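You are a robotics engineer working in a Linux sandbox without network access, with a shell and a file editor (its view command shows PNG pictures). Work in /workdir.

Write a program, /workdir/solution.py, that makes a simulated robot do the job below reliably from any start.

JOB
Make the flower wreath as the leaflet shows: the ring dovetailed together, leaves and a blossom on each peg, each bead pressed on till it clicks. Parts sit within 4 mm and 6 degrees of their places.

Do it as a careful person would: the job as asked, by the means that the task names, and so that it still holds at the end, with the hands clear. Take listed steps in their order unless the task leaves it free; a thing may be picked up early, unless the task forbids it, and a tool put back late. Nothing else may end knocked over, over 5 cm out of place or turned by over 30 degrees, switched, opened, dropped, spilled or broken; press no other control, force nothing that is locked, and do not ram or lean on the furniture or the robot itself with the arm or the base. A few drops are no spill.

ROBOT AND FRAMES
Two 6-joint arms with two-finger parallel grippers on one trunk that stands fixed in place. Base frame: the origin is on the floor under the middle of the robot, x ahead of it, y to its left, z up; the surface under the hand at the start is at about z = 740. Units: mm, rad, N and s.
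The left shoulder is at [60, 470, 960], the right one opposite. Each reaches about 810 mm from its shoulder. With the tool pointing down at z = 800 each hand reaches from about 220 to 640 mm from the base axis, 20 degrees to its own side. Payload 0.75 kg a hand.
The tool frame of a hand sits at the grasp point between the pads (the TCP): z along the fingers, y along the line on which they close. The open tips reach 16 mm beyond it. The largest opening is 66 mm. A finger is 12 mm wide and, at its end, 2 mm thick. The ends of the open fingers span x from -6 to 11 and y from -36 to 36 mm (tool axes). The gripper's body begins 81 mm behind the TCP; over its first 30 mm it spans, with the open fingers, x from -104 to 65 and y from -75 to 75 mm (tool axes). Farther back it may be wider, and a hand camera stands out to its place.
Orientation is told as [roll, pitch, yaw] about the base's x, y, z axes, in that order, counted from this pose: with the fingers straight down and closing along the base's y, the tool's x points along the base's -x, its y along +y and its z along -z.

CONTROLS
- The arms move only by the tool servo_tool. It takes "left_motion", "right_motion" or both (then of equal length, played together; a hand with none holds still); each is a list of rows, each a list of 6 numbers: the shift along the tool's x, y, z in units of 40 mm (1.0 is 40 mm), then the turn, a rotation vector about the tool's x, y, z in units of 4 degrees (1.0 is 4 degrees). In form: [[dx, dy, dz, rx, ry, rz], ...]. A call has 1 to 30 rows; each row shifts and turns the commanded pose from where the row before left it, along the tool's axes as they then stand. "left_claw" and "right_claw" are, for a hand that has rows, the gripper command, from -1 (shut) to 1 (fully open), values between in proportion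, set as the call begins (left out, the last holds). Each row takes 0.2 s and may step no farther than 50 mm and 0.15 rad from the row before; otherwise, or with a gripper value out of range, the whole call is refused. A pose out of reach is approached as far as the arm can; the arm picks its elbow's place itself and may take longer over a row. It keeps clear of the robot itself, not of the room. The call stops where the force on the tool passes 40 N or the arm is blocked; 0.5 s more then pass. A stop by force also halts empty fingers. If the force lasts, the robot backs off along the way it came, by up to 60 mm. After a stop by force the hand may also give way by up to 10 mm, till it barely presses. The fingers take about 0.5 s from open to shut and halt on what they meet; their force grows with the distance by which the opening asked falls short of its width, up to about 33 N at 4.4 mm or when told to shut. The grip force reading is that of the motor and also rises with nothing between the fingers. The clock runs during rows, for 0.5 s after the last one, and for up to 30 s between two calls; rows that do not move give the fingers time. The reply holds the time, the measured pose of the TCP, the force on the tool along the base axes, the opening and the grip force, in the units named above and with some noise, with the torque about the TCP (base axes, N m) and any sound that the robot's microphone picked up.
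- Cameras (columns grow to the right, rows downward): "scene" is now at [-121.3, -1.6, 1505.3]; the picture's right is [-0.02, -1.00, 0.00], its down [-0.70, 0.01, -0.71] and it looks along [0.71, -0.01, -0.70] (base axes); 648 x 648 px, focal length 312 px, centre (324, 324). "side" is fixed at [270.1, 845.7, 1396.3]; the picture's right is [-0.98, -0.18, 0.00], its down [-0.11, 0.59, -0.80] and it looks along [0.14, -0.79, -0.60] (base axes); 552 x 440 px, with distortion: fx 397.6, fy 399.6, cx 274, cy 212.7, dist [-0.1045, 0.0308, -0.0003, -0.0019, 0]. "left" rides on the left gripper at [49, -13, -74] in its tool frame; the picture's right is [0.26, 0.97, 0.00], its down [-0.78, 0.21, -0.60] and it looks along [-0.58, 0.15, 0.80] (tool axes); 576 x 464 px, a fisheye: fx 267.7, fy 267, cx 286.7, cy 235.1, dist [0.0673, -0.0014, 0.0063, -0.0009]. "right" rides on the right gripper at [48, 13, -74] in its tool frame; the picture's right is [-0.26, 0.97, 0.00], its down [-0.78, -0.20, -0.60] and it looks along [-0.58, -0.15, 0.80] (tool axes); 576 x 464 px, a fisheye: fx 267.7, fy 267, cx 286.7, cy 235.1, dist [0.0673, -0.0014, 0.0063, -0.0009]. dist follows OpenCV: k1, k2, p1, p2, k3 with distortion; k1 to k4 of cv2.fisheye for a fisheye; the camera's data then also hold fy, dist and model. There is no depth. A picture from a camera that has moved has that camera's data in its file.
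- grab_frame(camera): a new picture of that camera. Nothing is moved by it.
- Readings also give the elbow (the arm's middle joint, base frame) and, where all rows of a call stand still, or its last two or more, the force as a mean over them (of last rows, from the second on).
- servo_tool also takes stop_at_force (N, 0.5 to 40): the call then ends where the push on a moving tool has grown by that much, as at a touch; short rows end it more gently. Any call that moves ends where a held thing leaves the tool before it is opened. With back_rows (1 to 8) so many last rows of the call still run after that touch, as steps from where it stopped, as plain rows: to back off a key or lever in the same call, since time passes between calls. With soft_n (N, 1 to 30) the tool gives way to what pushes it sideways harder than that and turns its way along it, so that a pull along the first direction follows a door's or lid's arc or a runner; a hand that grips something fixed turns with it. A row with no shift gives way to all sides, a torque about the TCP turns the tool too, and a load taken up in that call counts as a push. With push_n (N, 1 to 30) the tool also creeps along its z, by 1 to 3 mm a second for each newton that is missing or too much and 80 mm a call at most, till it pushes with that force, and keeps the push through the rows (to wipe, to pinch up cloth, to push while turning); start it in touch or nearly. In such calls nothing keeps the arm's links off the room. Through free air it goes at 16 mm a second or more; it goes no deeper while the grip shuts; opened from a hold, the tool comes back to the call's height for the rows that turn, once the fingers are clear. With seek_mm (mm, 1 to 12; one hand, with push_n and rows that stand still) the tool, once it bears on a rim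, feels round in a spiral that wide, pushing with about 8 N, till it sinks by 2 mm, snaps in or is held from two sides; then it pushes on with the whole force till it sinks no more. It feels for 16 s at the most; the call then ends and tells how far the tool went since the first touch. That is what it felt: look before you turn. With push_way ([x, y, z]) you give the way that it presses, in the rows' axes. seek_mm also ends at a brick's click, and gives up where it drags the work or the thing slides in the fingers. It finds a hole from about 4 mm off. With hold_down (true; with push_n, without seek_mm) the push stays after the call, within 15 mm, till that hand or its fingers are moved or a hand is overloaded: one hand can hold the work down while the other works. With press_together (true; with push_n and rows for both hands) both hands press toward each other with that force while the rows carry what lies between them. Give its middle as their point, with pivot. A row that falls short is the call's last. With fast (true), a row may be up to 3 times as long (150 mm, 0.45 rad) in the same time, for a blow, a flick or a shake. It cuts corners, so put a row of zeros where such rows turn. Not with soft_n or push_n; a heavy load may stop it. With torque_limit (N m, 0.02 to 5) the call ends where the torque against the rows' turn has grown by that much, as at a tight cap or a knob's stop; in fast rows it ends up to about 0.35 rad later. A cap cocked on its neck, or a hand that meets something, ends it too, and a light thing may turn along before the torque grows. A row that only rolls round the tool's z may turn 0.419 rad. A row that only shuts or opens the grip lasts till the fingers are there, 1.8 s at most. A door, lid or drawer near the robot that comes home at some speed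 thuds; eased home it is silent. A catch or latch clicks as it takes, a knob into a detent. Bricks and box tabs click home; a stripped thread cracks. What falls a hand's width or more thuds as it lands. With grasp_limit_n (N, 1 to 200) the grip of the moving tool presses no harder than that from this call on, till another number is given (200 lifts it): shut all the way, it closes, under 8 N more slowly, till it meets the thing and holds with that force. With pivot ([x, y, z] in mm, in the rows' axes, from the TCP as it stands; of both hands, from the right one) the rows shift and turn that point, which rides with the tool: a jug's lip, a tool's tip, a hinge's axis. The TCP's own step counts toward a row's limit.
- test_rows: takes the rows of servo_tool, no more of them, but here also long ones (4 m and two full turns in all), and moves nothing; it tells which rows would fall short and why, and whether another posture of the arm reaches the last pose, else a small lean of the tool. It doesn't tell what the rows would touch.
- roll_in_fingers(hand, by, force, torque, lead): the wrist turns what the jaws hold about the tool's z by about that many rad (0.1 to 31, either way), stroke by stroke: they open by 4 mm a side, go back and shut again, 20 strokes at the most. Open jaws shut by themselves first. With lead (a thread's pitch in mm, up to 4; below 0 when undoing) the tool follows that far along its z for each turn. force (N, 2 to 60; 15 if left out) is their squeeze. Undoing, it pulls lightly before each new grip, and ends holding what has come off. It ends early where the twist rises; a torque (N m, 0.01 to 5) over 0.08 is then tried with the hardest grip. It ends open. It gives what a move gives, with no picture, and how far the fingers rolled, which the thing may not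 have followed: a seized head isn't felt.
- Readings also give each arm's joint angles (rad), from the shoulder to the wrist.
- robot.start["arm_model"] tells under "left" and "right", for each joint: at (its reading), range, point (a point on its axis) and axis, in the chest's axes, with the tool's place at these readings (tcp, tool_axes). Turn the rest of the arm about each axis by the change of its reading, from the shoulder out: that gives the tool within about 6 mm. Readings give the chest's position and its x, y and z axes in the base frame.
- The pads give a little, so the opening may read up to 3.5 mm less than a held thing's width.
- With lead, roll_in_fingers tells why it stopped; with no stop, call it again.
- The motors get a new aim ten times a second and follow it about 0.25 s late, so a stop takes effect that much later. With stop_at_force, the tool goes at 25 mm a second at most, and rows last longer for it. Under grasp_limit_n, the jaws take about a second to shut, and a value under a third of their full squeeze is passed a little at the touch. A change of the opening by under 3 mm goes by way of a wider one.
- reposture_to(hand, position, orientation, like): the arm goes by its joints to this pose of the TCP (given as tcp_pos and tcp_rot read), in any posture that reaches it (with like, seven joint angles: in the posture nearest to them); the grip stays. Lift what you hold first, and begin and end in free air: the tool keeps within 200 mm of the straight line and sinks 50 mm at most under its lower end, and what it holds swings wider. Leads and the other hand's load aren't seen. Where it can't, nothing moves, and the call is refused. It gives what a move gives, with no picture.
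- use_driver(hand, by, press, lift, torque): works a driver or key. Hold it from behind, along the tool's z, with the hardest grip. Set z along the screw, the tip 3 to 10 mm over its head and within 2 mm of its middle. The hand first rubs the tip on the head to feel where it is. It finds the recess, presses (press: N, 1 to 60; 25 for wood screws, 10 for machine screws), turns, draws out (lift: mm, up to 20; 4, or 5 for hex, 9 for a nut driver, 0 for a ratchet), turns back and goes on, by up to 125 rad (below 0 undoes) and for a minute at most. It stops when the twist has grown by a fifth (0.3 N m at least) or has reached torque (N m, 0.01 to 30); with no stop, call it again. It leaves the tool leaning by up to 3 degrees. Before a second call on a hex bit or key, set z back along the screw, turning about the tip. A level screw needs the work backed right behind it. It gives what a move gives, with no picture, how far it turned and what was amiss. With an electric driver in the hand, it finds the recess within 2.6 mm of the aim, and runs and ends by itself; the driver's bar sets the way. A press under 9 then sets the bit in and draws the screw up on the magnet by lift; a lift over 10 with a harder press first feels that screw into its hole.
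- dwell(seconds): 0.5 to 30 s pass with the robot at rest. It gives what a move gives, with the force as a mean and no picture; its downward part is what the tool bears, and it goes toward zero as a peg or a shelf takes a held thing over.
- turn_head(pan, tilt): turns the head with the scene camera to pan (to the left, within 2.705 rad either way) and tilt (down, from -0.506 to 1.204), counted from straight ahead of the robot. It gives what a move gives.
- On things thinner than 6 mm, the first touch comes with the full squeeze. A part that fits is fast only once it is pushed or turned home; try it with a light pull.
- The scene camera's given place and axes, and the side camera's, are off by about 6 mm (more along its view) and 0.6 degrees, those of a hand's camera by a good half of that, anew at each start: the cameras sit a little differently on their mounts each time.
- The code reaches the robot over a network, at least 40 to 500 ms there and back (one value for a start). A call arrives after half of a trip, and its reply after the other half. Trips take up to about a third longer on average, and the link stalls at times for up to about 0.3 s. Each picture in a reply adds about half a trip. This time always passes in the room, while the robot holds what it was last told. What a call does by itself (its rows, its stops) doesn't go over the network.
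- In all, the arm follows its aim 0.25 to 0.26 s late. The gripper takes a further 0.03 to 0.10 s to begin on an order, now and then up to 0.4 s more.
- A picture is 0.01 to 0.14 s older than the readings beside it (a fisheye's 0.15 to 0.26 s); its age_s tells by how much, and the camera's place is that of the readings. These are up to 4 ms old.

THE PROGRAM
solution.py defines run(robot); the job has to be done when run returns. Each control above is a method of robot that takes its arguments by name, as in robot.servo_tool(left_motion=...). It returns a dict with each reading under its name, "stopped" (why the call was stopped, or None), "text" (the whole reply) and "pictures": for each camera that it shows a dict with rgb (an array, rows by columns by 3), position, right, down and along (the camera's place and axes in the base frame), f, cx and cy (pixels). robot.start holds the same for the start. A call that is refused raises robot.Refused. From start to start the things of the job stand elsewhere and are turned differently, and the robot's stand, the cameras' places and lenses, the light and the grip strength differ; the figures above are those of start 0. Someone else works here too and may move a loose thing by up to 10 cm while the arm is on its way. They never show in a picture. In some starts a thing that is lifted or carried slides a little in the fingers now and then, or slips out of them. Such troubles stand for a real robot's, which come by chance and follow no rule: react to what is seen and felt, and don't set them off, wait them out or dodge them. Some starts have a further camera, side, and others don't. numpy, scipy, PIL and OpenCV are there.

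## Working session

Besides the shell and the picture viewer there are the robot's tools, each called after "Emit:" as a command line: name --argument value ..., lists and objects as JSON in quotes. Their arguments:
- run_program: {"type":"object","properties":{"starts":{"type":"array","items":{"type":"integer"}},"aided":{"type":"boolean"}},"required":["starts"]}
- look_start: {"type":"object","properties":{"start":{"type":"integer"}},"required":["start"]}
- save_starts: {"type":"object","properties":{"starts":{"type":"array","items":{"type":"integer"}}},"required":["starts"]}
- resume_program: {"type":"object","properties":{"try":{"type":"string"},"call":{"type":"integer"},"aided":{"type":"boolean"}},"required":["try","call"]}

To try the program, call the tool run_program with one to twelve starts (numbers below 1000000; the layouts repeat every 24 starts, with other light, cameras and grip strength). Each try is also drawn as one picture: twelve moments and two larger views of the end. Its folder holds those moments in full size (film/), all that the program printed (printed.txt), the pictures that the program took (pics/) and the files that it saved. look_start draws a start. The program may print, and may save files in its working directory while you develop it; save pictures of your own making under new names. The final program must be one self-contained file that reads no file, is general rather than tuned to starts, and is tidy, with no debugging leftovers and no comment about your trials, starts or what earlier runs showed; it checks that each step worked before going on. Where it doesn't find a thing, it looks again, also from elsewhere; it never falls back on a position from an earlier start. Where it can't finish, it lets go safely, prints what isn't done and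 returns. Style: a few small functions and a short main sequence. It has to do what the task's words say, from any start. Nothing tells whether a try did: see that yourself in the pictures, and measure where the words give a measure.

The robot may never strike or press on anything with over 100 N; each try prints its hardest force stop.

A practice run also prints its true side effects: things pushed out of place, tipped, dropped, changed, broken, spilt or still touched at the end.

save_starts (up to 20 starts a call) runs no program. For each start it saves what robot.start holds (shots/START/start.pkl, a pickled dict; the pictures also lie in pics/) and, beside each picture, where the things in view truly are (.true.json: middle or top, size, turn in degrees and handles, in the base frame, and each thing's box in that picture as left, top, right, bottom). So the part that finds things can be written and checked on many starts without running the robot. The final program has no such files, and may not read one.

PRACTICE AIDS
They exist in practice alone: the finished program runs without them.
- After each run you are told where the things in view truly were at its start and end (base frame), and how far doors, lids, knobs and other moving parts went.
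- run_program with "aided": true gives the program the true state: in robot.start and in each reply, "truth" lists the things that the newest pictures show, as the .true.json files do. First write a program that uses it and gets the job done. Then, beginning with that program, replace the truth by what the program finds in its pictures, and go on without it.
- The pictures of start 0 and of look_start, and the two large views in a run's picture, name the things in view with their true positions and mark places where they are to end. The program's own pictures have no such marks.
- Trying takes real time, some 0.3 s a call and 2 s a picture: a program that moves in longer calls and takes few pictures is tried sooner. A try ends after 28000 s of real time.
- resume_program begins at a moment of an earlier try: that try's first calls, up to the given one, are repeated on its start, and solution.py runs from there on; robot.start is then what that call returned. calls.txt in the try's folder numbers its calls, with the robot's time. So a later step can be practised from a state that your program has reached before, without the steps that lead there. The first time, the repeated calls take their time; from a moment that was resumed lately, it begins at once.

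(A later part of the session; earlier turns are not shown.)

```bash
cd /workdir && cat src/e_world.py
```

```text
# --------------------------------------------------------------------- where things are

class Belief:
    """One Kalman filter over the small errors of all that is estimated."""

    def __init__(self):
        self.P, self.nodes = np.zeros((0, 0)), []

    def add(self, node, covariance):
        node.span = np.arange(len(covariance)) + len(self.P)
        self.P = np.pad(self.P, (0, len(covariance)))
        self.nodes.append(node)
        self.loosen(node.span, covariance)

    def loosen(self, span, covariance):
        self.P[np.ix_(span, span)] += covariance

    def fade(self, span, kept, covariance):
        """Keeps a share of these errors and draws the remainder anew."""
        self.P[span] *= kept
        self.P[:, span] *= kept
        self.loosen(span, (1 - kept ** 2) * covariance)

    def rows(self, *terms):
        """The matrix that sums up (node, slopes) terms."""
        H = np.zeros((6, len(self.P)))
        for node, slopes in terms:
            H[:, node.span] += slopes
        return H

    def replace(self, span, H):
        """From now on these errors stand for H times the errors."""
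        self.P[span] = H @ self.P
        self.P[:, span] = self.P @ H.T

    def learn(self, H, weight, pull, noise=0):
        """Takes in a measurement of H times the errors, given in information form."""
        gain = self.P @ H.T @ inv(np.eye(6) + weight @ (H @ self.P @ H.T + noise))
        self.P -= gain @ weight @ (H @ self.P)
        self.P = (self.P + self.P.T) / 2
        for node in self.nodes:
            node.correct(gain[node.span] @ pull)


class Thing:
    """Something on the table. While an arm holds it, T counts from that arm's hand."""

    def __init__(self, kind, T):
        self.kind, self.T, self.solids, self.holder = kind, T, SHAPES[kind], None
        self.detours, self.failures, self.nudges = 0, 0, 0
        self.clicked, self.inspected, self.face_down, self.misfits = False, False, False, []
        self.size = norm(self.solids[0].outline, axis=1).max()

    def correct(self, change):
        self.T = stepped(self.T, change)

    @property
    def pose(self):
        return self.holder.hand() @ self.T if self.holder else self.T

    @property
    def at(self):
        return self.pose[:3, 3]

    @property
    def upset(self):
        """Whether it is a blossom that lies face down or a bead that has tipped."""
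        return self.face_down or self.kind == "bead" and tilt_of(self.pose) > 0.8

    @property
    def doubtful(self):
        """What looks like a bead but can never be grasped may be none."""
        return self.kind == "bead" and self.failures > 3 and not self.clicked

    @property
    def stubborn(self):
        """After a few tries a part is left as it sits on its peg."""
        return self.nudges > 3


NUDGE, SHOVE = spread(1.5, 0.7, 1, 1.5), spread(10, 4, 7, 20)
FLAT = np.array([1, 1, 0.01, 0.01, 0.01, 1])
JOINT_PLAY = np.array([0.6, 1.3, 1e3, 1e3, 1e3, 0.05])


def reach_of(covariance):
    return 2.5 * np.sqrt(covariance[0, 0] + covariance[1, 1])


class World:
    """The things on the table, and the cameras that keep track of them.

    wreath holds the parts that sit in their places, by kind and number round the ring.
    """

    def __init__(self, robot):
        self.robot, self.belief = robot, Belief()
        self.head = Head(robot, self.belief)
        self.arms = [Arm(robot, self.belief, side) for side in ("left", "right")]
        self.boards, self.parts, self.fixtures = [], [], []
        self.middle, self.wreath, self.lost = np.zeros(2), {}, set()

    @property
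    def clock(self):
        return max(arm.clock for arm in self.arms)

    def of_kind(self, kind):
        return [thing for thing in self.boards + self.parts + self.fixtures if thing.kind == kind]

    def ground(self, points, parts=()):
        """The height of table, mat, tray or a broad face of one of these parts under the points."""
        heights = [TABLE + (board.solids[0].beside(apply(inv(board.T), points)) < 5) * board.solids[0].high
                   for board in self.boards]
        heights += [(solid.beside(apply(inv(part.T), points)) < 0) * (part.at[2] + solid.high)
                    for part in parts for solid in part.solids if np.ptp(solid.outline) > 20]
        return np.max(heights, axis=0)

    def seen_from(self, camera, thing):
        """How the errors shift the thing against the camera."""
        terms = [] if thing.holder else [(camera, -adjoint(inv(thing.T) @ camera.eye()) @ camera.slopes())]
        return self.belief.rows((thing, np.eye(6)), *terms)

    def enter(self, kind, T, camera):
        """Adds a thing that the camera shows about at T."""
        thing = Thing(kind, T)
        (self.parts if kind in SETS else self.boards).append(thing)
        self.belief.add(thing, spread(60, 10, 8, 30))
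        sight = unit(apply(inv(T), camera.eye()[:3, 3]))
        blur = spread(2, 2, 90, 4)
        blur[:3, :3] += np.outer(sight, sight) * (25 if kind in SETS else 1e4)
        self.belief.learn(self.seen_from(camera, thing), inv(blur), np.zeros(6))
        return thing

    def level(self, thing, z, doubt=0.3):
        """The thing is known to lie flat at this height."""
        weight = inv(spread(1e4, doubt, doubt / 2, 1e4))
        self.belief.learn(self.belief.rows((thing, np.eye(6))), weight, weight @ step_to(thing.T, flat(thing.T, z)))

    def shake(self, things, covariance):
        """The things may have moved as one body, about the first of them."""
        slopes = np.vstack([adjoint(inv(thing.T) @ things[0].T) for thing in things])
        self.belief.loosen(np.concatenate([thing.span for thing in things]), slopes @ covariance @ slopes.T)

    def attach(self, thing, arm):
        self.belief.replace(thing.span, self.seen_from(arm, thing))
        thing.T, thing.holder, arm.held, arm.last_held = inv(arm.hand()) @ thing.T, arm, thing, thing
        self.shake([thing], spread(1.5, 1, 3, 3))

    def detach(self, arm):
        thing = arm.held
        thing.T, thing.holder, arm.held = thing.pose, None, None
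        thing.inspected, thing.misfits = False, []
        self.inherit(thing, arm)

    def inherit(self, thing, camera):
        """The thing's pose was known against the camera alone, so it takes on the camera's errors."""
        slopes = adjoint(inv(thing.T) @ camera.eye()) @ camera.slopes()
        self.belief.replace(thing.span, self.belief.rows((thing, np.eye(6)), (camera, slopes)))

    def anchor(self, arm):
        """The first look of a hand's camera: at its own fingers, the felt's colour and the boards."""
        view, hand = arm.view(), arm.hand()
        if not arm.find_fingers(view):
            return False
        view.T = arm.eye()
        arm.hide_hand(view)
        view.cast = self.felt_colour(view)
        turns = radians(grid([-14] * 3, [14] * 3, 2).reshape(-1, 3))
        errors = hand @ np.array([pose(turn=-turn) for turn in turns]) @ inv(hand)
        scores = sum(view.contrast(board.solids[0], errors @ board.T) for board in self.boards)
        arm.learn_hand(np.r_[0, 0, 0, turns[scores.argmax()]], spread(14, 14, 1.5, 1.5))
        if sum(self.measure(board, arm, view, NUDGE / 100) for board in 2 * self.boards) < 3:
            self.belief.loosen(arm.span, arm.DOUBT)
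            return False
        self.belief.loosen(arm.span, 0.01 * arm.DOUBT)
        view.cast = arm.cast = self.felt_colour(view)
        self.study(arm, view)
        return True

    def look(self, arm, *wanted):
        """Takes a picture with the hand and gives the things that it shows. The wanted are sought harder."""
        view = arm.view()
        arm.hide_hand(view)
        return self.study(arm, view, wanted)

    def expect(self, arm, thing):
        seen = self.look(arm, thing)
        if thing not in seen:
            self.miss(thing)
        return seen

    def miss(self, thing):
        self.lost.add(thing)
        raise Trouble(f"the {thing.kind} does not show where it was")

    def ring(self):
        return {k: thing for (kind, k), thing in self.wreath.items() if LAYERS[kind] == 0}

    def joints(self):
        """The pairs of dovetailed segments."""
        ring = self.ring()
        return [(ring[k], ring[(k + 1) % 6]) for k in ring if (k + 1) % 6 in ring]

    def stack(self, k):
        """Segment number k and the parts that sit on it, from below."""
        return [thing for (_, j), thing in self.wreath.items() if j == k]

    def is_locked(self, thing):
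        """Whether it is a bead that has clicked or a segment of the closed ring."""
        return thing.clicked or len(self.ring()) == 6 and thing in self.ring().values()

    def loose(self):
        return [thing for thing in self.parts if thing not in self.wreath.values()]

    def lacking(self):
        """The kinds of which too few are known."""
        return {kind for kind in SETS if sum(not thing.doubtful for thing in self.of_kind(kind)) < SETS[kind]}

    def jolt(self):
        """A touch may have shifted the wreath, each of its parts, and what the hands hold."""
        if self.wreath:
            self.shake(list(self.wreath.values()), spread(0.8, 0, 0, 0.4))
        self.flex(0.3)
        for thing in self.wreath.values():
            if LAYERS[thing.kind]:
                self.shake([thing], spread(0.07, 0.02, 0.02, 0.3 if thing.kind == "leaf" else 1))
        for arm in self.arms:
            if arm.held:
                self.shake([arm.held], spread(0.2, 0.3, 1.5, 0.3))

    def flex(self, doubt, still=None):
        """Each segment but the still one may have moved by that many mm, as far as its joints let it."""
        for k, segment in self.ring().items():
            if segment is not still:
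                self.shake(self.stack(k), spread(doubt, 0.02, 0.02, doubt))
        for pair in self.joints():
            self.link(self.arms[0], *pair)

    def at_seam(self, arm, segment, following):
        """How the errors shift each of two segments against the camera, where they meet."""
        seam = segment.pose @ raised(round_ring(pi / 6), BOARD.high)
        return [adjoint(inv(seam) @ part.pose) @ self.seen_from(arm, part) for part in (segment, following)]

    def link(self, arm, segment, following):
        """Two dovetailed segments lie within the joint's play of each other."""
        off = step_to(segment.pose @ round_ring(pi / 6 + 0.7 / RING), following.pose @ round_ring(-pi / 6))
        before, after = self.at_seam(arm, segment, following)
        weight = np.diag(3 / JOINT_PLAY ** 2)
        self.belief.learn(after - before, weight, weight @ (off.clip(-JOINT_PLAY, JOINT_PLAY) - off))

    def drag(self, arm, near, far):
        """The held segment hangs in the near end of the open ring and takes it along. The far end stays."""
        pair = (near, arm.held) if apply(inv(near.T), arm.held.at)[1] > 0 else (arm.held, near)
        self.flex(0.5 + norm((apply(pair[0].pose, joint(1)) - apply(pair[1].pose, joint(-1)))[:, :2]), far)
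        self.link(arm, *pair)

    def unsettle(self, thing, covariance):
        """The thing has moved. If it is a part of the wreath, then the rest of that most likely has too."""
        if thing in self.wreath.values():
            self.flex(np.sqrt(len(self.ring()) * covariance[0, 0]))
            covariance = (NUDGE * FLAT / 10 + covariance * (0, 0, 0.3, 0.3, 0.3, 1)) * (LAYERS[thing.kind] > 0)
        self.shake([thing], covariance)

    def join(self, thing, k):
        """The thing sits in place number k now. On a peg, it shows where that is."""
        self.wreath[thing.kind, k] = thing
        if thing.kind in SYMMETRY:
            peg, weight = inv(thing.T) @ self.ring()[k].T, np.diag([4.0, 4, 0, 0, 0, 0])
            H = self.belief.rows((thing, np.eye(6)), (self.ring()[k], -adjoint(peg)))
            self.belief.learn(H, weight, weight[:, :3] @ peg[:3, 3])

    def study(self, arm, view, wanted=()):
        """Measures the things in a picture, the nearest first, and seeks lacking ones. Gives those found."""
        view.T = arm.eye()
        self.hide_leaflet(view)
        eye, seen = view.T[:3, 3], set()
        things = sorted(self.parts + self.boards, key=lambda thing: (thing in self.boards, norm(thing.at - eye)))
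        things = [thing for thing in things if thing in wanted or unit(eye - thing.at)[2] > 0.4]
        beads = {thing for thing in wanted if thing.kind == "bead" and not thing.holder}
        for thing in things + things:
            if thing not in seen | beads and self.measure(thing, arm, view):
                seen.add(thing)
        built = [thing for thing in things if thing in self.wreath.values() and thing.kind != "bead"]
        for thing in (*wanted, *built[:3]):
            if thing not in seen | beads and (thing in wanted or seen.isdisjoint(built)):
                seen |= {thing} if self.measure(thing, arm, view, SHOVE) else set()
        for pair in self.joints() if seen & set(built) else ():
            self.measure_seam(*pair, arm, view)
        seen |= {bead for bead in beads if self.measure_bead(bead, arm, view)}
        self.lost = (self.lost | {thing for thing in self.parts if self.is_gone(thing, arm, view)}) - seen
        return seen | (set() if arm.held else self.discover(arm, view))

    def is_gone(self, thing, arm, view):
        """Whether the picture plainly shows something else where the thing should lie."""
        solid, eye, H = thing.solids[0], view.T[:3, 3], self.seen_from(arm, thing)
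        if thing.holder or unit(eye - thing.at)[2] < 0.5 or reach_of(H @ self.belief.P @ H.T) > thing.size / 4:
            return False
        points = apply(thing.T, at_height(solid.rim * 0.6, solid.high * (solid is not BEAD)))
        pixels = view.pixels(points)
        clear = view.shows(pixels) & in_sight(points, eye, self.covers(thing))
        match = np.max([view.likeness(sample(view.rgb, pixels), hue) for hue in (solid.hue, "navy")], axis=0)
        return (clear & (match < 0.25)).mean() > 0.6

    def hide_leaflet(self, view):
        for leaflet in self.of_kind("leaflet"):
            cv2.fillPoly(view.blind, [np.int32(view.pixels(at_height(leaflet.solids[0].rim * 0.86, 0), leaflet.T))], 1)

    def covers(self, thing):
        """The solids that may hide the thing, with their poses."""
        at = thing.at
        return [(solid, other.pose) for other in self.parts
                if other is not thing and norm(other.at - at) < thing.size + other.size + (90 if other.holder else 30)
                for solid in other.solids]

    def guesses(self, thing, view, reach):
        """Poses from which to seek a thing that may be this far from its estimate."""
        T, twins = thing.pose, [other.at for other in self.of_kind(thing.kind) if other is not thing]
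        found, joined = [], sum(thing in pair for pair in self.joints())
        if reach > 7 and view.shown_share(thing.solids[0], T) > 0.5:
            places = search(view, thing.kind, T[:2, 3] - reach, T[:2, 3] + reach, T[2, 3], 2)
            found = [place for score, place in places
                     if score > 0.2 and all(norm(at - place[:3, 3]) > 12 for at in twins)]
        if reach > 7 and thing.holder:
            found += [thing.holder.hand() @ pose((0, 0, slide), (0, swing, 0)) @ thing.T
                      for slide in (0, 4) for swing in np.arange(-0.6, 0.7, 0.12)]
        if joined or thing.kind == "bead":
            middle = HUB * bool(joined)
            found = [pose(apply(place, middle) - apply(T, middle)) @ T for place in found]
        if joined == 1:
            found += [T @ round_ring(angle) for angle in (-0.1, -0.05, 0.05, 0.1)]
        return [None] + found

    def fit(self, thing, view, doubt, slack):
        """The thing's best match in the picture. A part of the wreath counts as moved only on clear evidence."""
        T, covers, in_ring = thing.pose, self.covers(thing), thing in self.ring().values()
        free = FLAT if in_ring else 1
        guesses, thorough = self.guesses(thing, view, reach_of(doubt + slack)), slack.any() and not in_ring
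        fit = best_fit(view, thing.solids, T, doubt + (NUDGE + slack) * free, covers, guesses, thorough)
        if thing in self.wreath.values():
            still = Fit(view, thing.solids, T, doubt + NUDGE * free / 20, covers)
            return fit if fit.merit > max(40, 1.1 * still.merit + 10) else still
        return fit

    def measure(self, thing, arm, view, slack=0 * NUDGE):
        """Fits the thing to the picture and learns from that. slack is how far it may have moved."""
        view.T, T = arm.eye(), thing.pose
        shown = view.shown_share(thing.solids[0], T)
        if shown < 0.15:
            return False
        H = self.seen_from(arm, thing)
        doubt = H @ self.belief.P @ H.T
        reach = reach_of(doubt + slack)
        twin = min((norm(other.at - T[:3, 3]) for other in self.of_kind(thing.kind) if other is not thing), default=1e3)
        if reach > 7 and not slack.any() and (shown < 0.5 or twin < 1.3 * reach):
            return False
        fit = self.fit(thing, view, doubt, slack)
        lenient = thing.kind in ("mat", "tray", "bead") or slack.any() and norm(fit.step[:3]) < 3
        if fit.hits < 18 or fit.share < (0.47 if lenient else 0.68 if reach > 7 else 0.6):
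            return False
        noise = spread(1.5, 3, 0.7, 0.4) if thing in self.boards else spread(0.15, 0.25, 0.4, 0.15)
        sight = apply(inv(T), view.T[:3, 3])
        if thing.kind == "bead":
            noise = spread(0.3, 0.3, 60, 60) + np.pad(np.outer(sight, sight) / 25, (0, 3))
        elif thing in self.parts:
            noise *= max(1, norm(sight) / 130) ** 4
        if fit.step @ fit.weight @ solve(np.eye(6) + (doubt + noise) @ fit.weight, fit.step) > 30:
            if thing in self.wreath.values() and fit.merit < 40:
                return False
            self.unsettle(thing, NUDGE + slack)
        self.belief.learn(H, fit.weight, fit.pull, noise)
        if thing.kind in BLOSSOM_ORDER and norm(sight) < 220:
            back = shows_back(view, fit.T, thing.kind)
            thing.face_down = thing.face_down if back is None else back
        return True

    def measure_seam(self, segment, following, arm, view):
        """The ring's outline is alike all round, so its seams have to tell how it is turned."""
        view.T = arm.eye()
        slide = find_seam(view, segment.T, [(solid, segment.T) for solid in segment.solids] + self.covers(segment))
        if slide is not None:
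            H = sum(self.at_seam(arm, segment, following)) / 2
            if slide ** 2 > 9 * (H[1] @ self.belief.P @ H[1] + 0.3):
                turn = step_to(np.eye(4), round_ring(0.01 / RING)) * 100 * slide
                self.shake(list(self.wreath.values()), np.outer(turn, turn))
            weight = np.diag([0, 5.0, 0, 0, 0, 0])
            self.belief.learn(H, weight, weight[1] * slide)

    def measure_bead(self, bead, arm, view):
        """Finds a loose bead afresh, and which way up it lies. What it rests on gives its height."""
        view.T, at = arm.eye(), bead.at
        eye, twins = view.T[:3, 3], [other.at for other in self.of_kind("bead") if other is not bead]
        places = [T[:3, 3] for score, T in search(view, "bead", at[:2] - 30, at[:2] + 30, at[2], 3) if score > 0.4
                  and all(norm(twin - T[:3, 3]) > min(10, norm(at - T[:3, 3])) for twin in twins)]
        if not places:
            return False
        at = min(places, key=lambda place: norm(place - at))
        if unit(eye - at)[2] > 0.8 and norm(eye - at) < 175 and view.shown_share(BEAD, pose(at)) == 1:
            bead.misfits.append(bead_misfits(view, at) + 0.11 * (tilt_of(BEAD_LIES) > 0))
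        lie = BEAD_LIES[np.mean(bead.misfits, 0).argmin() if bead.misfits else 0]
        fit = Fit(view, [BEAD], pose(at) @ lie, spread(4, 4, 1, 1), self.covers(bead), pose(at) @ lie)
        if fit.hits < 16:
            return False
        at, flats = fit.T[:3, 3], [part for part in self.parts if not part.holder]
        for _ in range(2):
            height = self.ground(at[None], flats)[0] + bead_height(tilt_of(lie))
            at = eye + (at - eye) * (height - eye[2]) / (at - eye)[2]
        bead.T = pose(at) @ lie
        self.belief.fade(bead.span, 0, spread(0.5, 0.5, 1, 1))
        self.inherit(bead, arm)
        return True

    def sightings(self, view, low, high):
        """Gives, the clearest first, the kind and the pose of what may be a lacking part in the picture."""
        layers = {LAYERS[kind] for kind in self.lacking()}
        found = [(score, kind, T) for kind in SETS if LAYERS[kind] in layers
                 for score, T in search(view, kind, low, high, RESTING[kind], SETS[kind] + 2)]
        for score, kind, T in sorted(found, key=lambda one: -one[0]):
            if score > (0.36, 0.45, 0.45, 0.55)[LAYERS[kind]] and kind in self.lacking() and self.is_new(kind, T, view):
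                yield kind, T

    def is_new(self, kind, T, view):
        """Whether no known part of that shape lies on the line of sight to T, or overlaps it on the same circle."""
        eye, gap = view.T[:3, 3], 0.65 * np.ptp(SHAPES[kind][0].outline, axis=0).min()
        for other in [other for other in self.parts if LAYERS[other.kind] == LAYERS[kind]]:
            on_circle = LAYERS[kind] == 0 and norm((apply(T, HUB) - apply(other.pose, HUB))[:2]) < 15
            on_line = norm(np.cross(other.at - eye, unit(T[:3, 3] - eye))) < gap
            if on_line or on_circle and norm(other.at - T[:3, 3]) < 80:
                return False
        return True

    def discover(self, arm, view):
        """Enters the lacking parts whose outlines the picture shows beyond doubt. Gives them."""
        view.T, new = arm.eye(), set()
        eye = view.T[:3, 3]
        for kind, T in self.sightings(view, *np.clip([eye[:2] - 250, eye[:2] + 250], *PARTS_AREA)):
            if unit(eye - T[:3, 3])[2] > 0.6 and view.shown_share(SHAPES[kind][0], T) > 0.7:
                prior = spread(3, 3, 1, 1) if kind == "bead" else spread(8, 10, 8, 8)
                fit = best_fit(view, SHAPES[kind], T, prior, self.covers(Thing(kind, T)), [None, T], thorough=True)
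                if fit.share > (0.45 if kind == "bead" else 0.72) and fit.hits > 20 and self.is_new(kind, fit.T, view):
                    thing = self.enter(kind, fit.T, arm)
                    (self.measure_bead if kind == "bead" else self.measure)(thing, arm, view)
                    new.add(thing)
        fallen = sorted(self.lacking() & set(SYMMETRY)) if self.wreath else ()
        return new | {self.discover_leaning(kind, arm, view) for kind in fallen} - {None}

    def discover_leaning(self, kind, arm, view):
        """Enters and gives a fallen piece of felt that does not lie flat, if the picture shows one."""
        fits = [Fit(view, SHAPES[kind], T, spread(8, 10, 15, 15), self.covers(Thing(kind, T)))
                for T in search_leaning(view, kind, [thing.pose for thing in self.of_kind(kind)])]
        taken = [other.at for other in self.parts if LAYERS[other.kind] == LAYERS[kind]]
        fits = [fit for fit in fits if fit.hits > 55 and fit.share > 0.72 and tilt_of(fit.T) < 1.5
                and all(norm(at - fit.T[:3, 3]) > 12 for at in taken)]
        if not fits:
            return None
        thing = self.enter(kind, max(fits, key=lambda fit: fit.merit).T, arm)
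        self.measure(thing, arm, view)
        return thing

    def survey(self, pan, tilt):
        """Finds the mat, the trays and the leaflet with the head camera. Tells whether it did."""
        self.robot.turn_head(pan=pan, tilt=tilt)
        view = self.head.view()
        table = view.pixels(at_height(grid((300, -700), (680, 700), 8)[:, np.r_[:12, -12:0]], TABLE))
        view.cast = np.median(chroma(sample(view.rgb, table)), (0, 1)) - HUES["table"]
        score, mat = search(view, "mat", *BOARDS_AREA, TABLE, 1)[0]
        if score < 0.3:
            return False
        self.level(self.enter("mat", mat, self.head), TABLE)
        for side in (1, -1):
            beside = mat[:2, 3] + (0, 330 * side)
            tray = search(view, "tray", beside - 80, beside + 80, TABLE, 1)[0][1]
            self.level(self.enter("tray", tray, self.head), TABLE)
        view.cast = self.head.cast = self.felt_colour(view)
        back = mat[:2, 3] + (240, 0)
        foot = search(view, "foot", back - (40, 150), back + (60, 150), TABLE, 1)[0][1]
        self.fixtures.append(Thing("leaflet", foot @ pose((-20, 0, 0), (0, -pi / 3, 0)) @ pose((150, 0, 0))))
        return True

    def mark_stands(self):
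        """Adds to the trays the stands, on which the felt parts lie level, and the row of stands for the beads."""
        shelved = [thing for thing in self.parts
                   if thing.kind in SYMMETRY and abs(thing.at[2] - RESTING[thing.kind]) < 4]
        for thing in shelved:
            self.level(thing, RESTING[thing.kind])
        for tray in self.of_kind("tray"):
            places = [apply(inv(tray.T), thing.at)[:2] for thing in shelved]
            places += [(x, 124) for x in range(-120, 121, 60) if tray.at[1] > self.boards[0].at[1]]
            tray.solids = SHAPES["tray"] + [Plate(disc(7, at), 10, 24) for at in places if abs(at[1]) < 150]

    def felt_colour(self, view):
        points = at_height(grid((-100, -90), (100, 90), 6), 10).reshape(-1, 3)
        pixels = np.vstack([view.pixels(points, tray.T) for tray in self.of_kind("tray")])
        colours = chroma(sample(view.rgb, pixels[view.shows(pixels)]))
        return np.median(colours[norm(colours - np.median(colours, 0), axis=1) < 0.12], 0)
```

View /workdir/runs/031_start121/film.png

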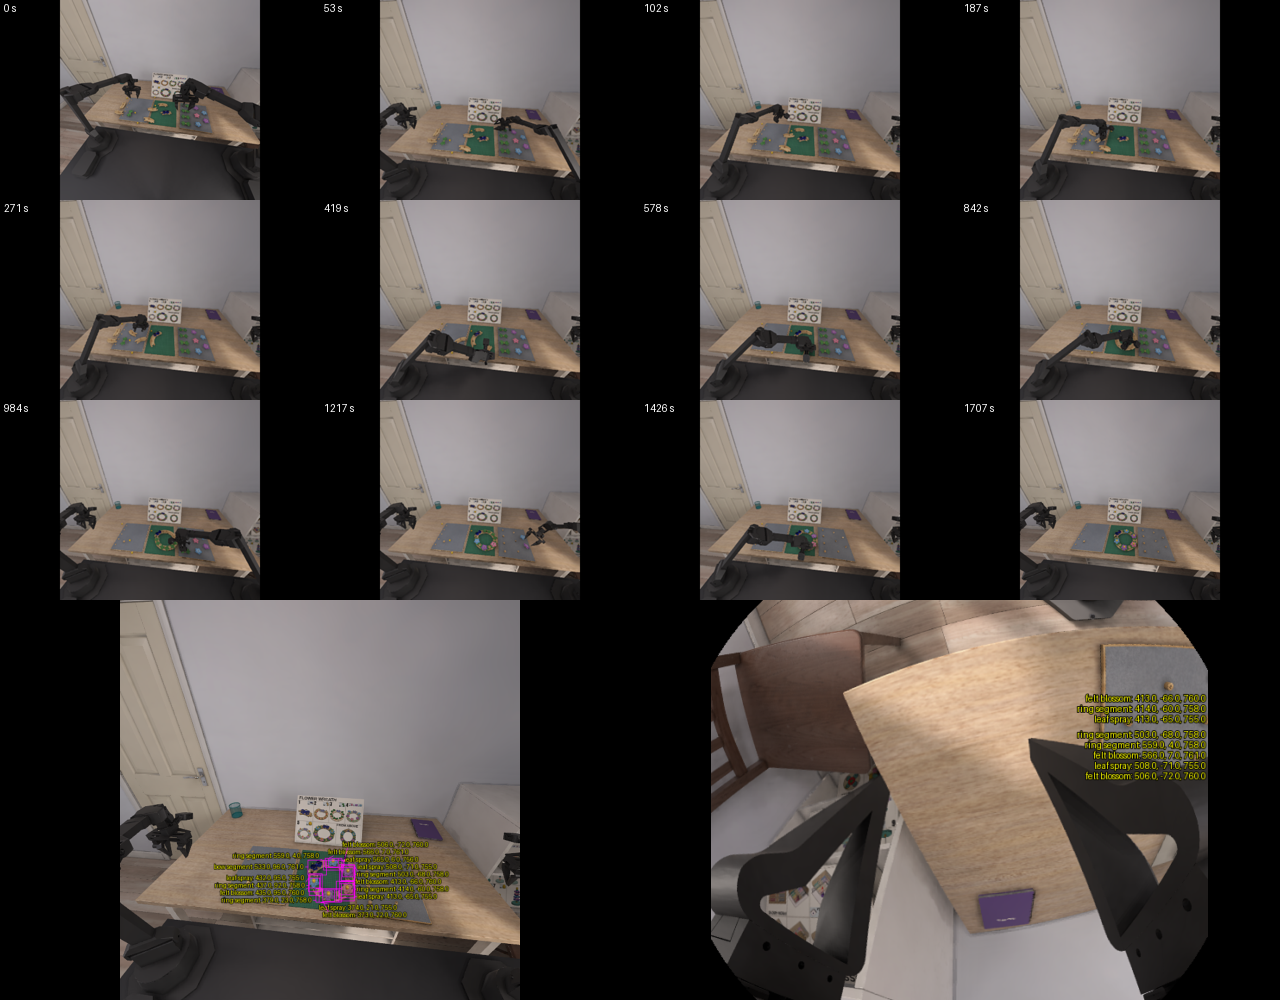

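```bash
cd /workdir && cat dev/mont.py; cat dev/replay.py | head -80; cat dev/debug.py | head -120; ls runs/031_start121/pics | head -8; head -c 1500 runs/031_start121/calls.txt
```

```text
import sys,cv2,numpy as np
def mont(ims,cols,out,sc=1):
    ims=[cv2.resize(i,None,fx=sc,fy=sc,interpolation=cv2.INTER_CUBIC if sc>1 else cv2.INTER_AREA) if sc!=1 else i for i in ims]
    h=max(i.shape[0] for i in ims);w=max(i.shape[1] for i in ims)
    rows=(len(ims)+cols-1)//cols
    M=np.zeros((rows*h,cols*w,3),np.uint8)
    for k,i in enumerate(ims): M[k//cols*h:k//cols*h+i.shape[0],k%cols*w:k%cols*w+i.shape[1]]=i
    cv2.imwrite(out,M)
if __name__=='__main__':
    cols=int(sys.argv[1]);sc=float(sys.argv[2]);ims=[]
    for f in sys.argv[3:]:
        i=cv2.imread(f); cv2.putText(i,f.split('/')[-1][:-4],(5,20),0,.6,(0,255,255),2); ims.append(i)
    mont(ims,cols,'/workdir/tmp/m.png',sc)
"""replay.py RUN n: each measurement in that picture"""
from rp import *
import sol
bf=sol.best_fit;last=[None]
def spy(*a,**k): last[0]=bf(*a,**k);return last[0]
sol.best_fit=spy
me=World.measure
def m(w,t,a,v,slack=0*NUDGE):
    last[0]=None;y=yaw_of(w.ring()[0].T) if 0 in w.ring() else 0;H=w.seen_from(a,t);d=np.sqrt(np.diag(H@w.belief.P@H.T));r=me(w,t,a,v,slack);F=last[0]
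    if F: print(' ',name(w,t),r,'' if not slack.any() else 'SLACK','hits',F.hits,'%.2f'%F.share,s6(F.step),'doubt',s6(d),'ring %+.1f'%np.degrees((yaw_of(w.ring()[0].T) if 0 in w.ring() else 0)-y))
    return r
World.measure=m
fs=sol.find_seam
def g(*a):
    r=fs(*a)
    if r is not None: print('  seam %.1f'%r)
    return r
sol.find_seam=g
for a in sys.argv[1:]:
    if '_' in a: log=load(a);continue
    s=log['by'][int(a)];w,c,v=world(s);print(a,s['wanted'],s['post']['extra']['wreath'].values())
    w.study(c,v,[thing(w,n) for n in s['wanted']])
import pickle as _pk, time as _time, traceback as _tb, zlib as _zl
np.set_printoptions(precision=1,suppress=True,linewidth=200)
_G=dict(clock=0,pic=0,calls=0,truth=None,snaps=[],moves=[],fits=[],world=None)
_out=open('log.txt','w');_print=print
def print(*a): str(a[0]).startswith('Mishap') or _print(*a,file=_out,flush=True)
def _say(*a): print('%4.0f'%_G['clock'],*a)
def _f(T): return '(%.1f %.1f %.1f y%.1f t%.1f)'%(*T[:3,3],np.degrees(yaw_of(T)),np.degrees(tilt_of(T)))
def _s(s): return '[%.1f %.1f %.1f|%.1f %.1f %.1f]'%(*s[:3],*np.degrees(s[3:]))
def _name(t):
    w=_G['world'];return t.kind[:2]+str((w.of_kind(t.kind)+[t]).index(t))
class _Robot:
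    def __init__(s,r): s.r=r;s.start=r.start;s.Refused=r.Refused
    def __getattr__(s,n):
        def call(**k):
            o=getattr(s.r,n)(**k);_G['calls']+=1;_G['clock']=o.get('clock',_G['clock']);_G['truth']=o.get('truth');_G['reply']=o
            if n=='grab_frame': _G['pic']+=1;_G['meta']={a:b for a,b in o['pictures'][k['camera']].items() if a!='rgb'}
            if _G['clock']>_CAP: raise RuntimeError('time cap')
            if o.get('stopped'): _say('STOPPED',o['stopped'])
            for l in o['text'].split('\n'):
                if (n!='grab_frame' or 'heard' in l) and not l.startswith(('left_','right_','clock','chest','head pan','left joints allow','right joints allow','stops so far')): _say('TEXT',l[:150])
            return o
        return call
def _state(w,P=True):
    return dict(P=_zl.compress(np.triu(w.belief.P).tobytes(),1) if P else None,n=len(w.belief.P),things=[(t.kind,t.T.copy(),t.holder.side if t.holder else None,getattr(t,'span',None),g,{k:(v.copy() if k=='misfits' else v) for k,v in vars(t).items() if k not in('T','solids','holder','span','views')}) for g in('boards','parts','fixtures') for t in getattr(w,g)],
        cams=[{k:(v.copy() if hasattr(v,'copy') else v) for k,v in vars(a).items() if k not in('robot','belief','held','last_held')} for a in [w.head]+w.arms],middle=getattr(w,'middle',None),extra=dict(wreath={k:_name(t) for k,t in w.wreath.items()}))
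def _wrap(owner,name,after=None,before=None):
    g=globals()
    if not owner and name not in g: return
    f=getattr(owner,name) if owner else g[name]
    def h(*a,**k):
        if before: before(*a,**k)
        r=f(*a,**k)
        if after: after(r,*a,**k)
        return r
    if owner: setattr(owner,name,h)
    else: g[name]=h
def _pre_study(w,cam,view,wanted=()): _G['pre']=_state(w);_G['t']=_time.process_time()
def _post_study(seen,w,cam,view,wanted=()):
    _G['snaps'].append(dict(pic=_G['pic'],meta=_G['meta'],cam=getattr(cam,'side','head'),pre=_G['pre'],post=_state(w,False),wanted=[_name(t) for t in wanted],seen=[_name(t) for t in seen],truth=_G['truth'],call=_G['calls']))
    _say(' look#%d'%_G['pic'],getattr(cam,'side','head')[0],' '.join(sorted(_name(t) for t in seen)),*['MISS '+_name(t) for t in wanted if t not in seen],'%.1fs'%(_time.process_time()-_G['t']))
_wrap(World,'study',_post_study,_pre_study)
_wrap(World,'__init__',lambda r,w,*a:_G.update(world=w))
_wrap(World,'survey',lambda r,w,*a:_say('survey',r and _f(w.boards[0].T)))
_wrap(World,'discover',lambda r,w,*a:r and _G.get('planned') and _say('NEW',*[_name(t)+_f(t.T) for t in r]))
_wrap(None,'gather',lambda r,w,*a:_say('gathered, lacking',w.lacking()),lambda w,*a:_say('GATHER',w.lacking()))
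_wrap(None,'strike_off',None,lambda w,t:t in w.wreath.values() and _say('STRIKE',_name(t),_f(t.T)))
_wrap(World,'unsettle',None,lambda w,t,c:t in w.parts and (c[0,0]>50 or t in w.wreath.values()) and _say('  unsettle',_name(t),'%.0f'%c[0,0]**.5))
_wrap(Arm,'find_fingers',lambda r,a,v:_say('fingers',r,_s(step_to(a.given_mount,(a.mounts or [a.mount])[-1]))))
def _pre_follow(a,path,*x,**k): _G['mv']=dict(side=a.side,q0=a.q.copy(),c0=a.command.copy(),trim=a.trim.copy(),goal=path[-1].copy(),n=len(path),free=k.get('free',True),by=[f.name for f in _tb.extract_stack() if f.name not in('h','glide','_pre_follow')][-2:],t=_G['clock'])
def _post_follow(r,a,*x,**k):
    if _G.get('press') is not None: _say('  press',a.hand()[:3,3]-_G['press'][:3,3],np.degrees(step_to(_G['press'],a.hand())[3:]),'F',_G['reply'].get(a.side+'_ft_force'),'w',a.opening)
    _G['moves'].append(dict(_G['mv'],q=a.q.copy(),c=a.command.copy(),force=_G['reply'].get(a.side+'_ft_force'),moment=_G['reply'].get(a.side+'_moment')))
_wrap(Arm,'follow',_post_follow,_pre_follow)
_wrap(Arm,'grip',lambda r,a,o:_say(' grip %.1f -> %.1f'%(o,a.opening)))
_wrap(None,'plan_ring',lambda r,w:_G.update(planned=1) or _say('ring',_f(r[0]),r[1],'errors',[np.degrees(a.errors[:6]) for a in w.arms]))
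_wrap(None,'grasp',None,lambda w,m:_say('PICK call',_G['calls'],_name(m.thing),m.arm.side,'cost %.1f w%.0f'%(m.cost,m.width),_f(m.thing.T),'lean %.0f'%np.degrees(np.arcsin((m.thing.T@m.grasp)[2,0])),'at',m.grasp[:3,3],'to',_f(m.goal)))
def _pre_line(*a,**k): _G['c']=_G['calls']
_wrap(None,'line_up',lambda r,a,h,t,p=((0,0,0),),*x,**k:_say(' line_up','n',_G['calls']-_G['c'],'off %.2f %.1f'%offset(a.hand(),h,p),r[:2,3]),_pre_line)
_wrap(None,'sink',lambda r,a,h,*x,**k:_say(' sink n',_G['calls']-_G['c'],'off %.2f %.1f'%offset(a.hand(),h)),_pre_line)
_wrap(None,'advance',None,lambda w,kind,k,b:_G.get('step')!=(kind,k) and (_G.update(step=(kind,k)) or _say('STEP',kind,k)))
_MAXT=14
def _trouble(s,t):
    Exception.__init__(s,t);_say('TROUBLE',t[:110],[f.name for f in _tb.extract_stack() if f.name not in('h','run','attempt','<module>','_trouble','main','_run_module_as_main','_run_code')][-5:]);_G['troubles']=_G.get('troubles',0)+1;_G['eng']=_G['press']=None
    if _G['troubles']>_MAXT: raise RuntimeError('too many troubles')
Trouble.__init__=_trouble
_wrap(None,'engage',lambda *a,**k:(_G.update(eng=None),_say(' ENGAGED')),lambda w,a,fs:_G.update(eng=(a,fs)))
def _post_look(r,w,arm,*x):
    if _G.get('eng') and arm.held:
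        a,fs=_G['eng'];_say('   rel',*[_s(np.r_[(apply(D,f.points)-f.points).mean(0),step_to(np.eye(4),D)[3:]]) for f in fs for D in [inv(f.seat(0))@a.held.pose]],'j3 %.2f'%a.q[2])
_wrap(World,'look',_post_look)
def _post_go(r,w,arm,goal):
    t=_G['go'];ring=w.ring();c=[(norm(s[:3]),k,s) for k,g in ring.items() if g is not t for sp in spins(t.kind) for S in ([round_ring(pi/3),round_ring(-pi/3)] if t.kind=='segment' else [SEATS[t.kind]]) for s in [step_to(g.T@S@sp,t.T)] if abs(s[5])<pi/len(spins(t.kind))+.01 and norm(s[:3])<20]
    _say('PUT',_name(t),_f(t.T),*['%d%s'%(k,_s(s)) for _,k,s in c])
_wrap(None,'let_go',_post_go,lambda w,a,g:_G.update(go=a.held,eng=None))
def _post_bead(r,w,b,c,v): _G.get('planned') and _say(' bead',_name(b),r,_f(b.T),*['%.2f'%(m[0]-m[1:].min()) for m in b.misfits])
_wrap(World,'measure_bead',_post_bead)
def _pre_level(w,t,z,*a):
    if _G.get('planned'): _say(' level',_name(t),'%.1f t%.1f'%(t.at[2]-z,np.degrees(tilt_of(t.T))))
_wrap(World,'level',None,_pre_level)
_wrap(None,'press_home',lambda r,w,a:_G.update(press=None) or _say('PRESSED',a.held.clicked,_f(a.held.pose)),lambda w,a:_G.update(press=a.hand()) or _say('PRESS call',_G['calls'],_f(a.held.pose)))
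_wrap(None,'straighten',None,lambda w,t,k:_say('STRAIGHTEN',_name(t)))
_wrap(None,'report',lambda r,w:_say('FINAL',*['%s%d %.1f %.1f %.0f;'%(kind[:2],k,m[0],m[1],np.degrees(m[2])) for (kind,k),t in w.wreath.items() if len(w.ring())>1 for m in [misfit(t,seat_of(w.ring(),kind,k))] if kind!='bead' and (m[0]>1.8 or abs(m[1])>1.8 or m[2]>.04)]))
_wrap(None,'find_again',None,lambda w,t:_say('SEEK',_name(t),_f(t.T)))
_wrap(None,'tip_over',lambda r,w,a,g:_say('TIPPED',_name(_G['go']),_f(_G['go'].T),_G['go'].face_down),lambda w,a,g:_G.update(go=a.held))
def _true_skew():
    tr=_G['truth'] or [];bow=[a for a in tr if 'bow' in a['name']];P=np.array([a['centre'][:2] for a in tr if 'leaf' in a['name'] or 'bloss' in a['name']]).reshape(-1,2)@(1,1j)
    if not bow or len(P)<4: return np.nan
    y0=radians(bow[0]['yaw']+90);c=np.dot(bow[0]['centre'][:2],(1,1j))-100*np.exp(1j*y0);K=np.round((np.angle(P-c)-y0)/(pi/3));Q=95*np.exp(1j*(K*pi/3+y0))
    return np.degrees(np.angle(((P-P.mean())*np.conj(Q-Q.mean())).sum()))
_wrap(None,'skew_of',lambda r,w,b:_say('SKEW %.2f true %.2f'%(np.degrees(r),_true_skew()),'held'*bool(b.holder),_f(b.pose)))
_CAP=2200
_run=run
def run(robot):
    try: _run(_Robot(robot))
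    except Exception: print(_tb.format_exc()[-900 if 'time cap' not in _tb.format_exc() and 'many troub' not in _tb.format_exc() else -20:])
    _say('END calls',_G['calls'],'pics',_G['pic'],'cpu %.0f'%_time.process_time())
    _pk.dump(dict(snaps=_G['snaps'],moves=_G['moves'],npic=_G['pic']),open('log.pkl','wb'))
000_left.json
000_left.png
000_right.json
000_right.png
000_scene.json
000_scene.png
000_side.json
000_side.png
1 2.8 s reposture_to
2 3.6 s servo_tool
3 6.1 s reposture_to
4 6.9 s servo_tool
5 8.1 s turn_head
6 8.2 s grab_frame
7 14.2 s servo_tool
8 14.2 s grab_frame
9 21.4 s servo_tool
10 21.4 s grab_frame
11 27.0 s servo_tool
12 27.1 s grab_frame
13 35.4 s servo_tool
14 39.0 s servo_tool
15 39.0 s grab_frame
16 46.8 s servo_tool
17 53.2 s servo_tool
18 53.2 s grab_frame
19 60.9 s servo_tool
20 67.5 s servo_tool
21 68.7 s servo_tool
22 68.7 s grab_frame
23 76.4 s servo_tool
24 77.3 s servo_tool
25 78.2 s reposture_to
26 78.9 s servo_tool
27 83.7 s servo_tool
28 83.8 s grab_frame
29 89.6 s servo_tool
30 89.6 s grab_frame
31 94.2 s servo_tool
32 94.3 s grab_frame
33 101.8 s servo_tool
34 105.0 s servo_tool
35 105.1 s grab_frame
36 108.0 s servo_tool
37 108.0 s grab_frame
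38 112.7 s servo_tool
39 112.8 s grab_frame
40 124.9 s servo_tool
41 128.6 s servo_tool
42 128.7 s grab_frame
43 130.6 s servo_tool
44 130.6 s grab_frame
45 131.7 s servo_tool
46 132.6 s servo_tool
47 134.0 s servo_tool
48 135.3 s servo_tool
49 136.7 s servo_tool
50 138.1 s servo_tool
51 144.7 s servo_tool
52 148.0 s servo_tool
53 148.1 s grab_frame
54 149.5 s servo_tool
55 150.9 s servo_tool
56 151.8 s servo_tool
57 153.0 s servo_tool
58 154.0 s servo_tool
59 156.2 s servo_tool
60 157.6 s servo_tool
61 158.9 s servo_tool
62 159.0 s grab_frame
63 167.5 s servo_tool
64 168.2 s servo_tool
65 168.3 s grab_frame
66 170.2 s servo_tool
67 170.2 s grab_frame
68 171.3 s servo_tool
69 172.2 s servo_tool
70 173.2 s servo_tool
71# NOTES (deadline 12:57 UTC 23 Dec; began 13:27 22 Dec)
```

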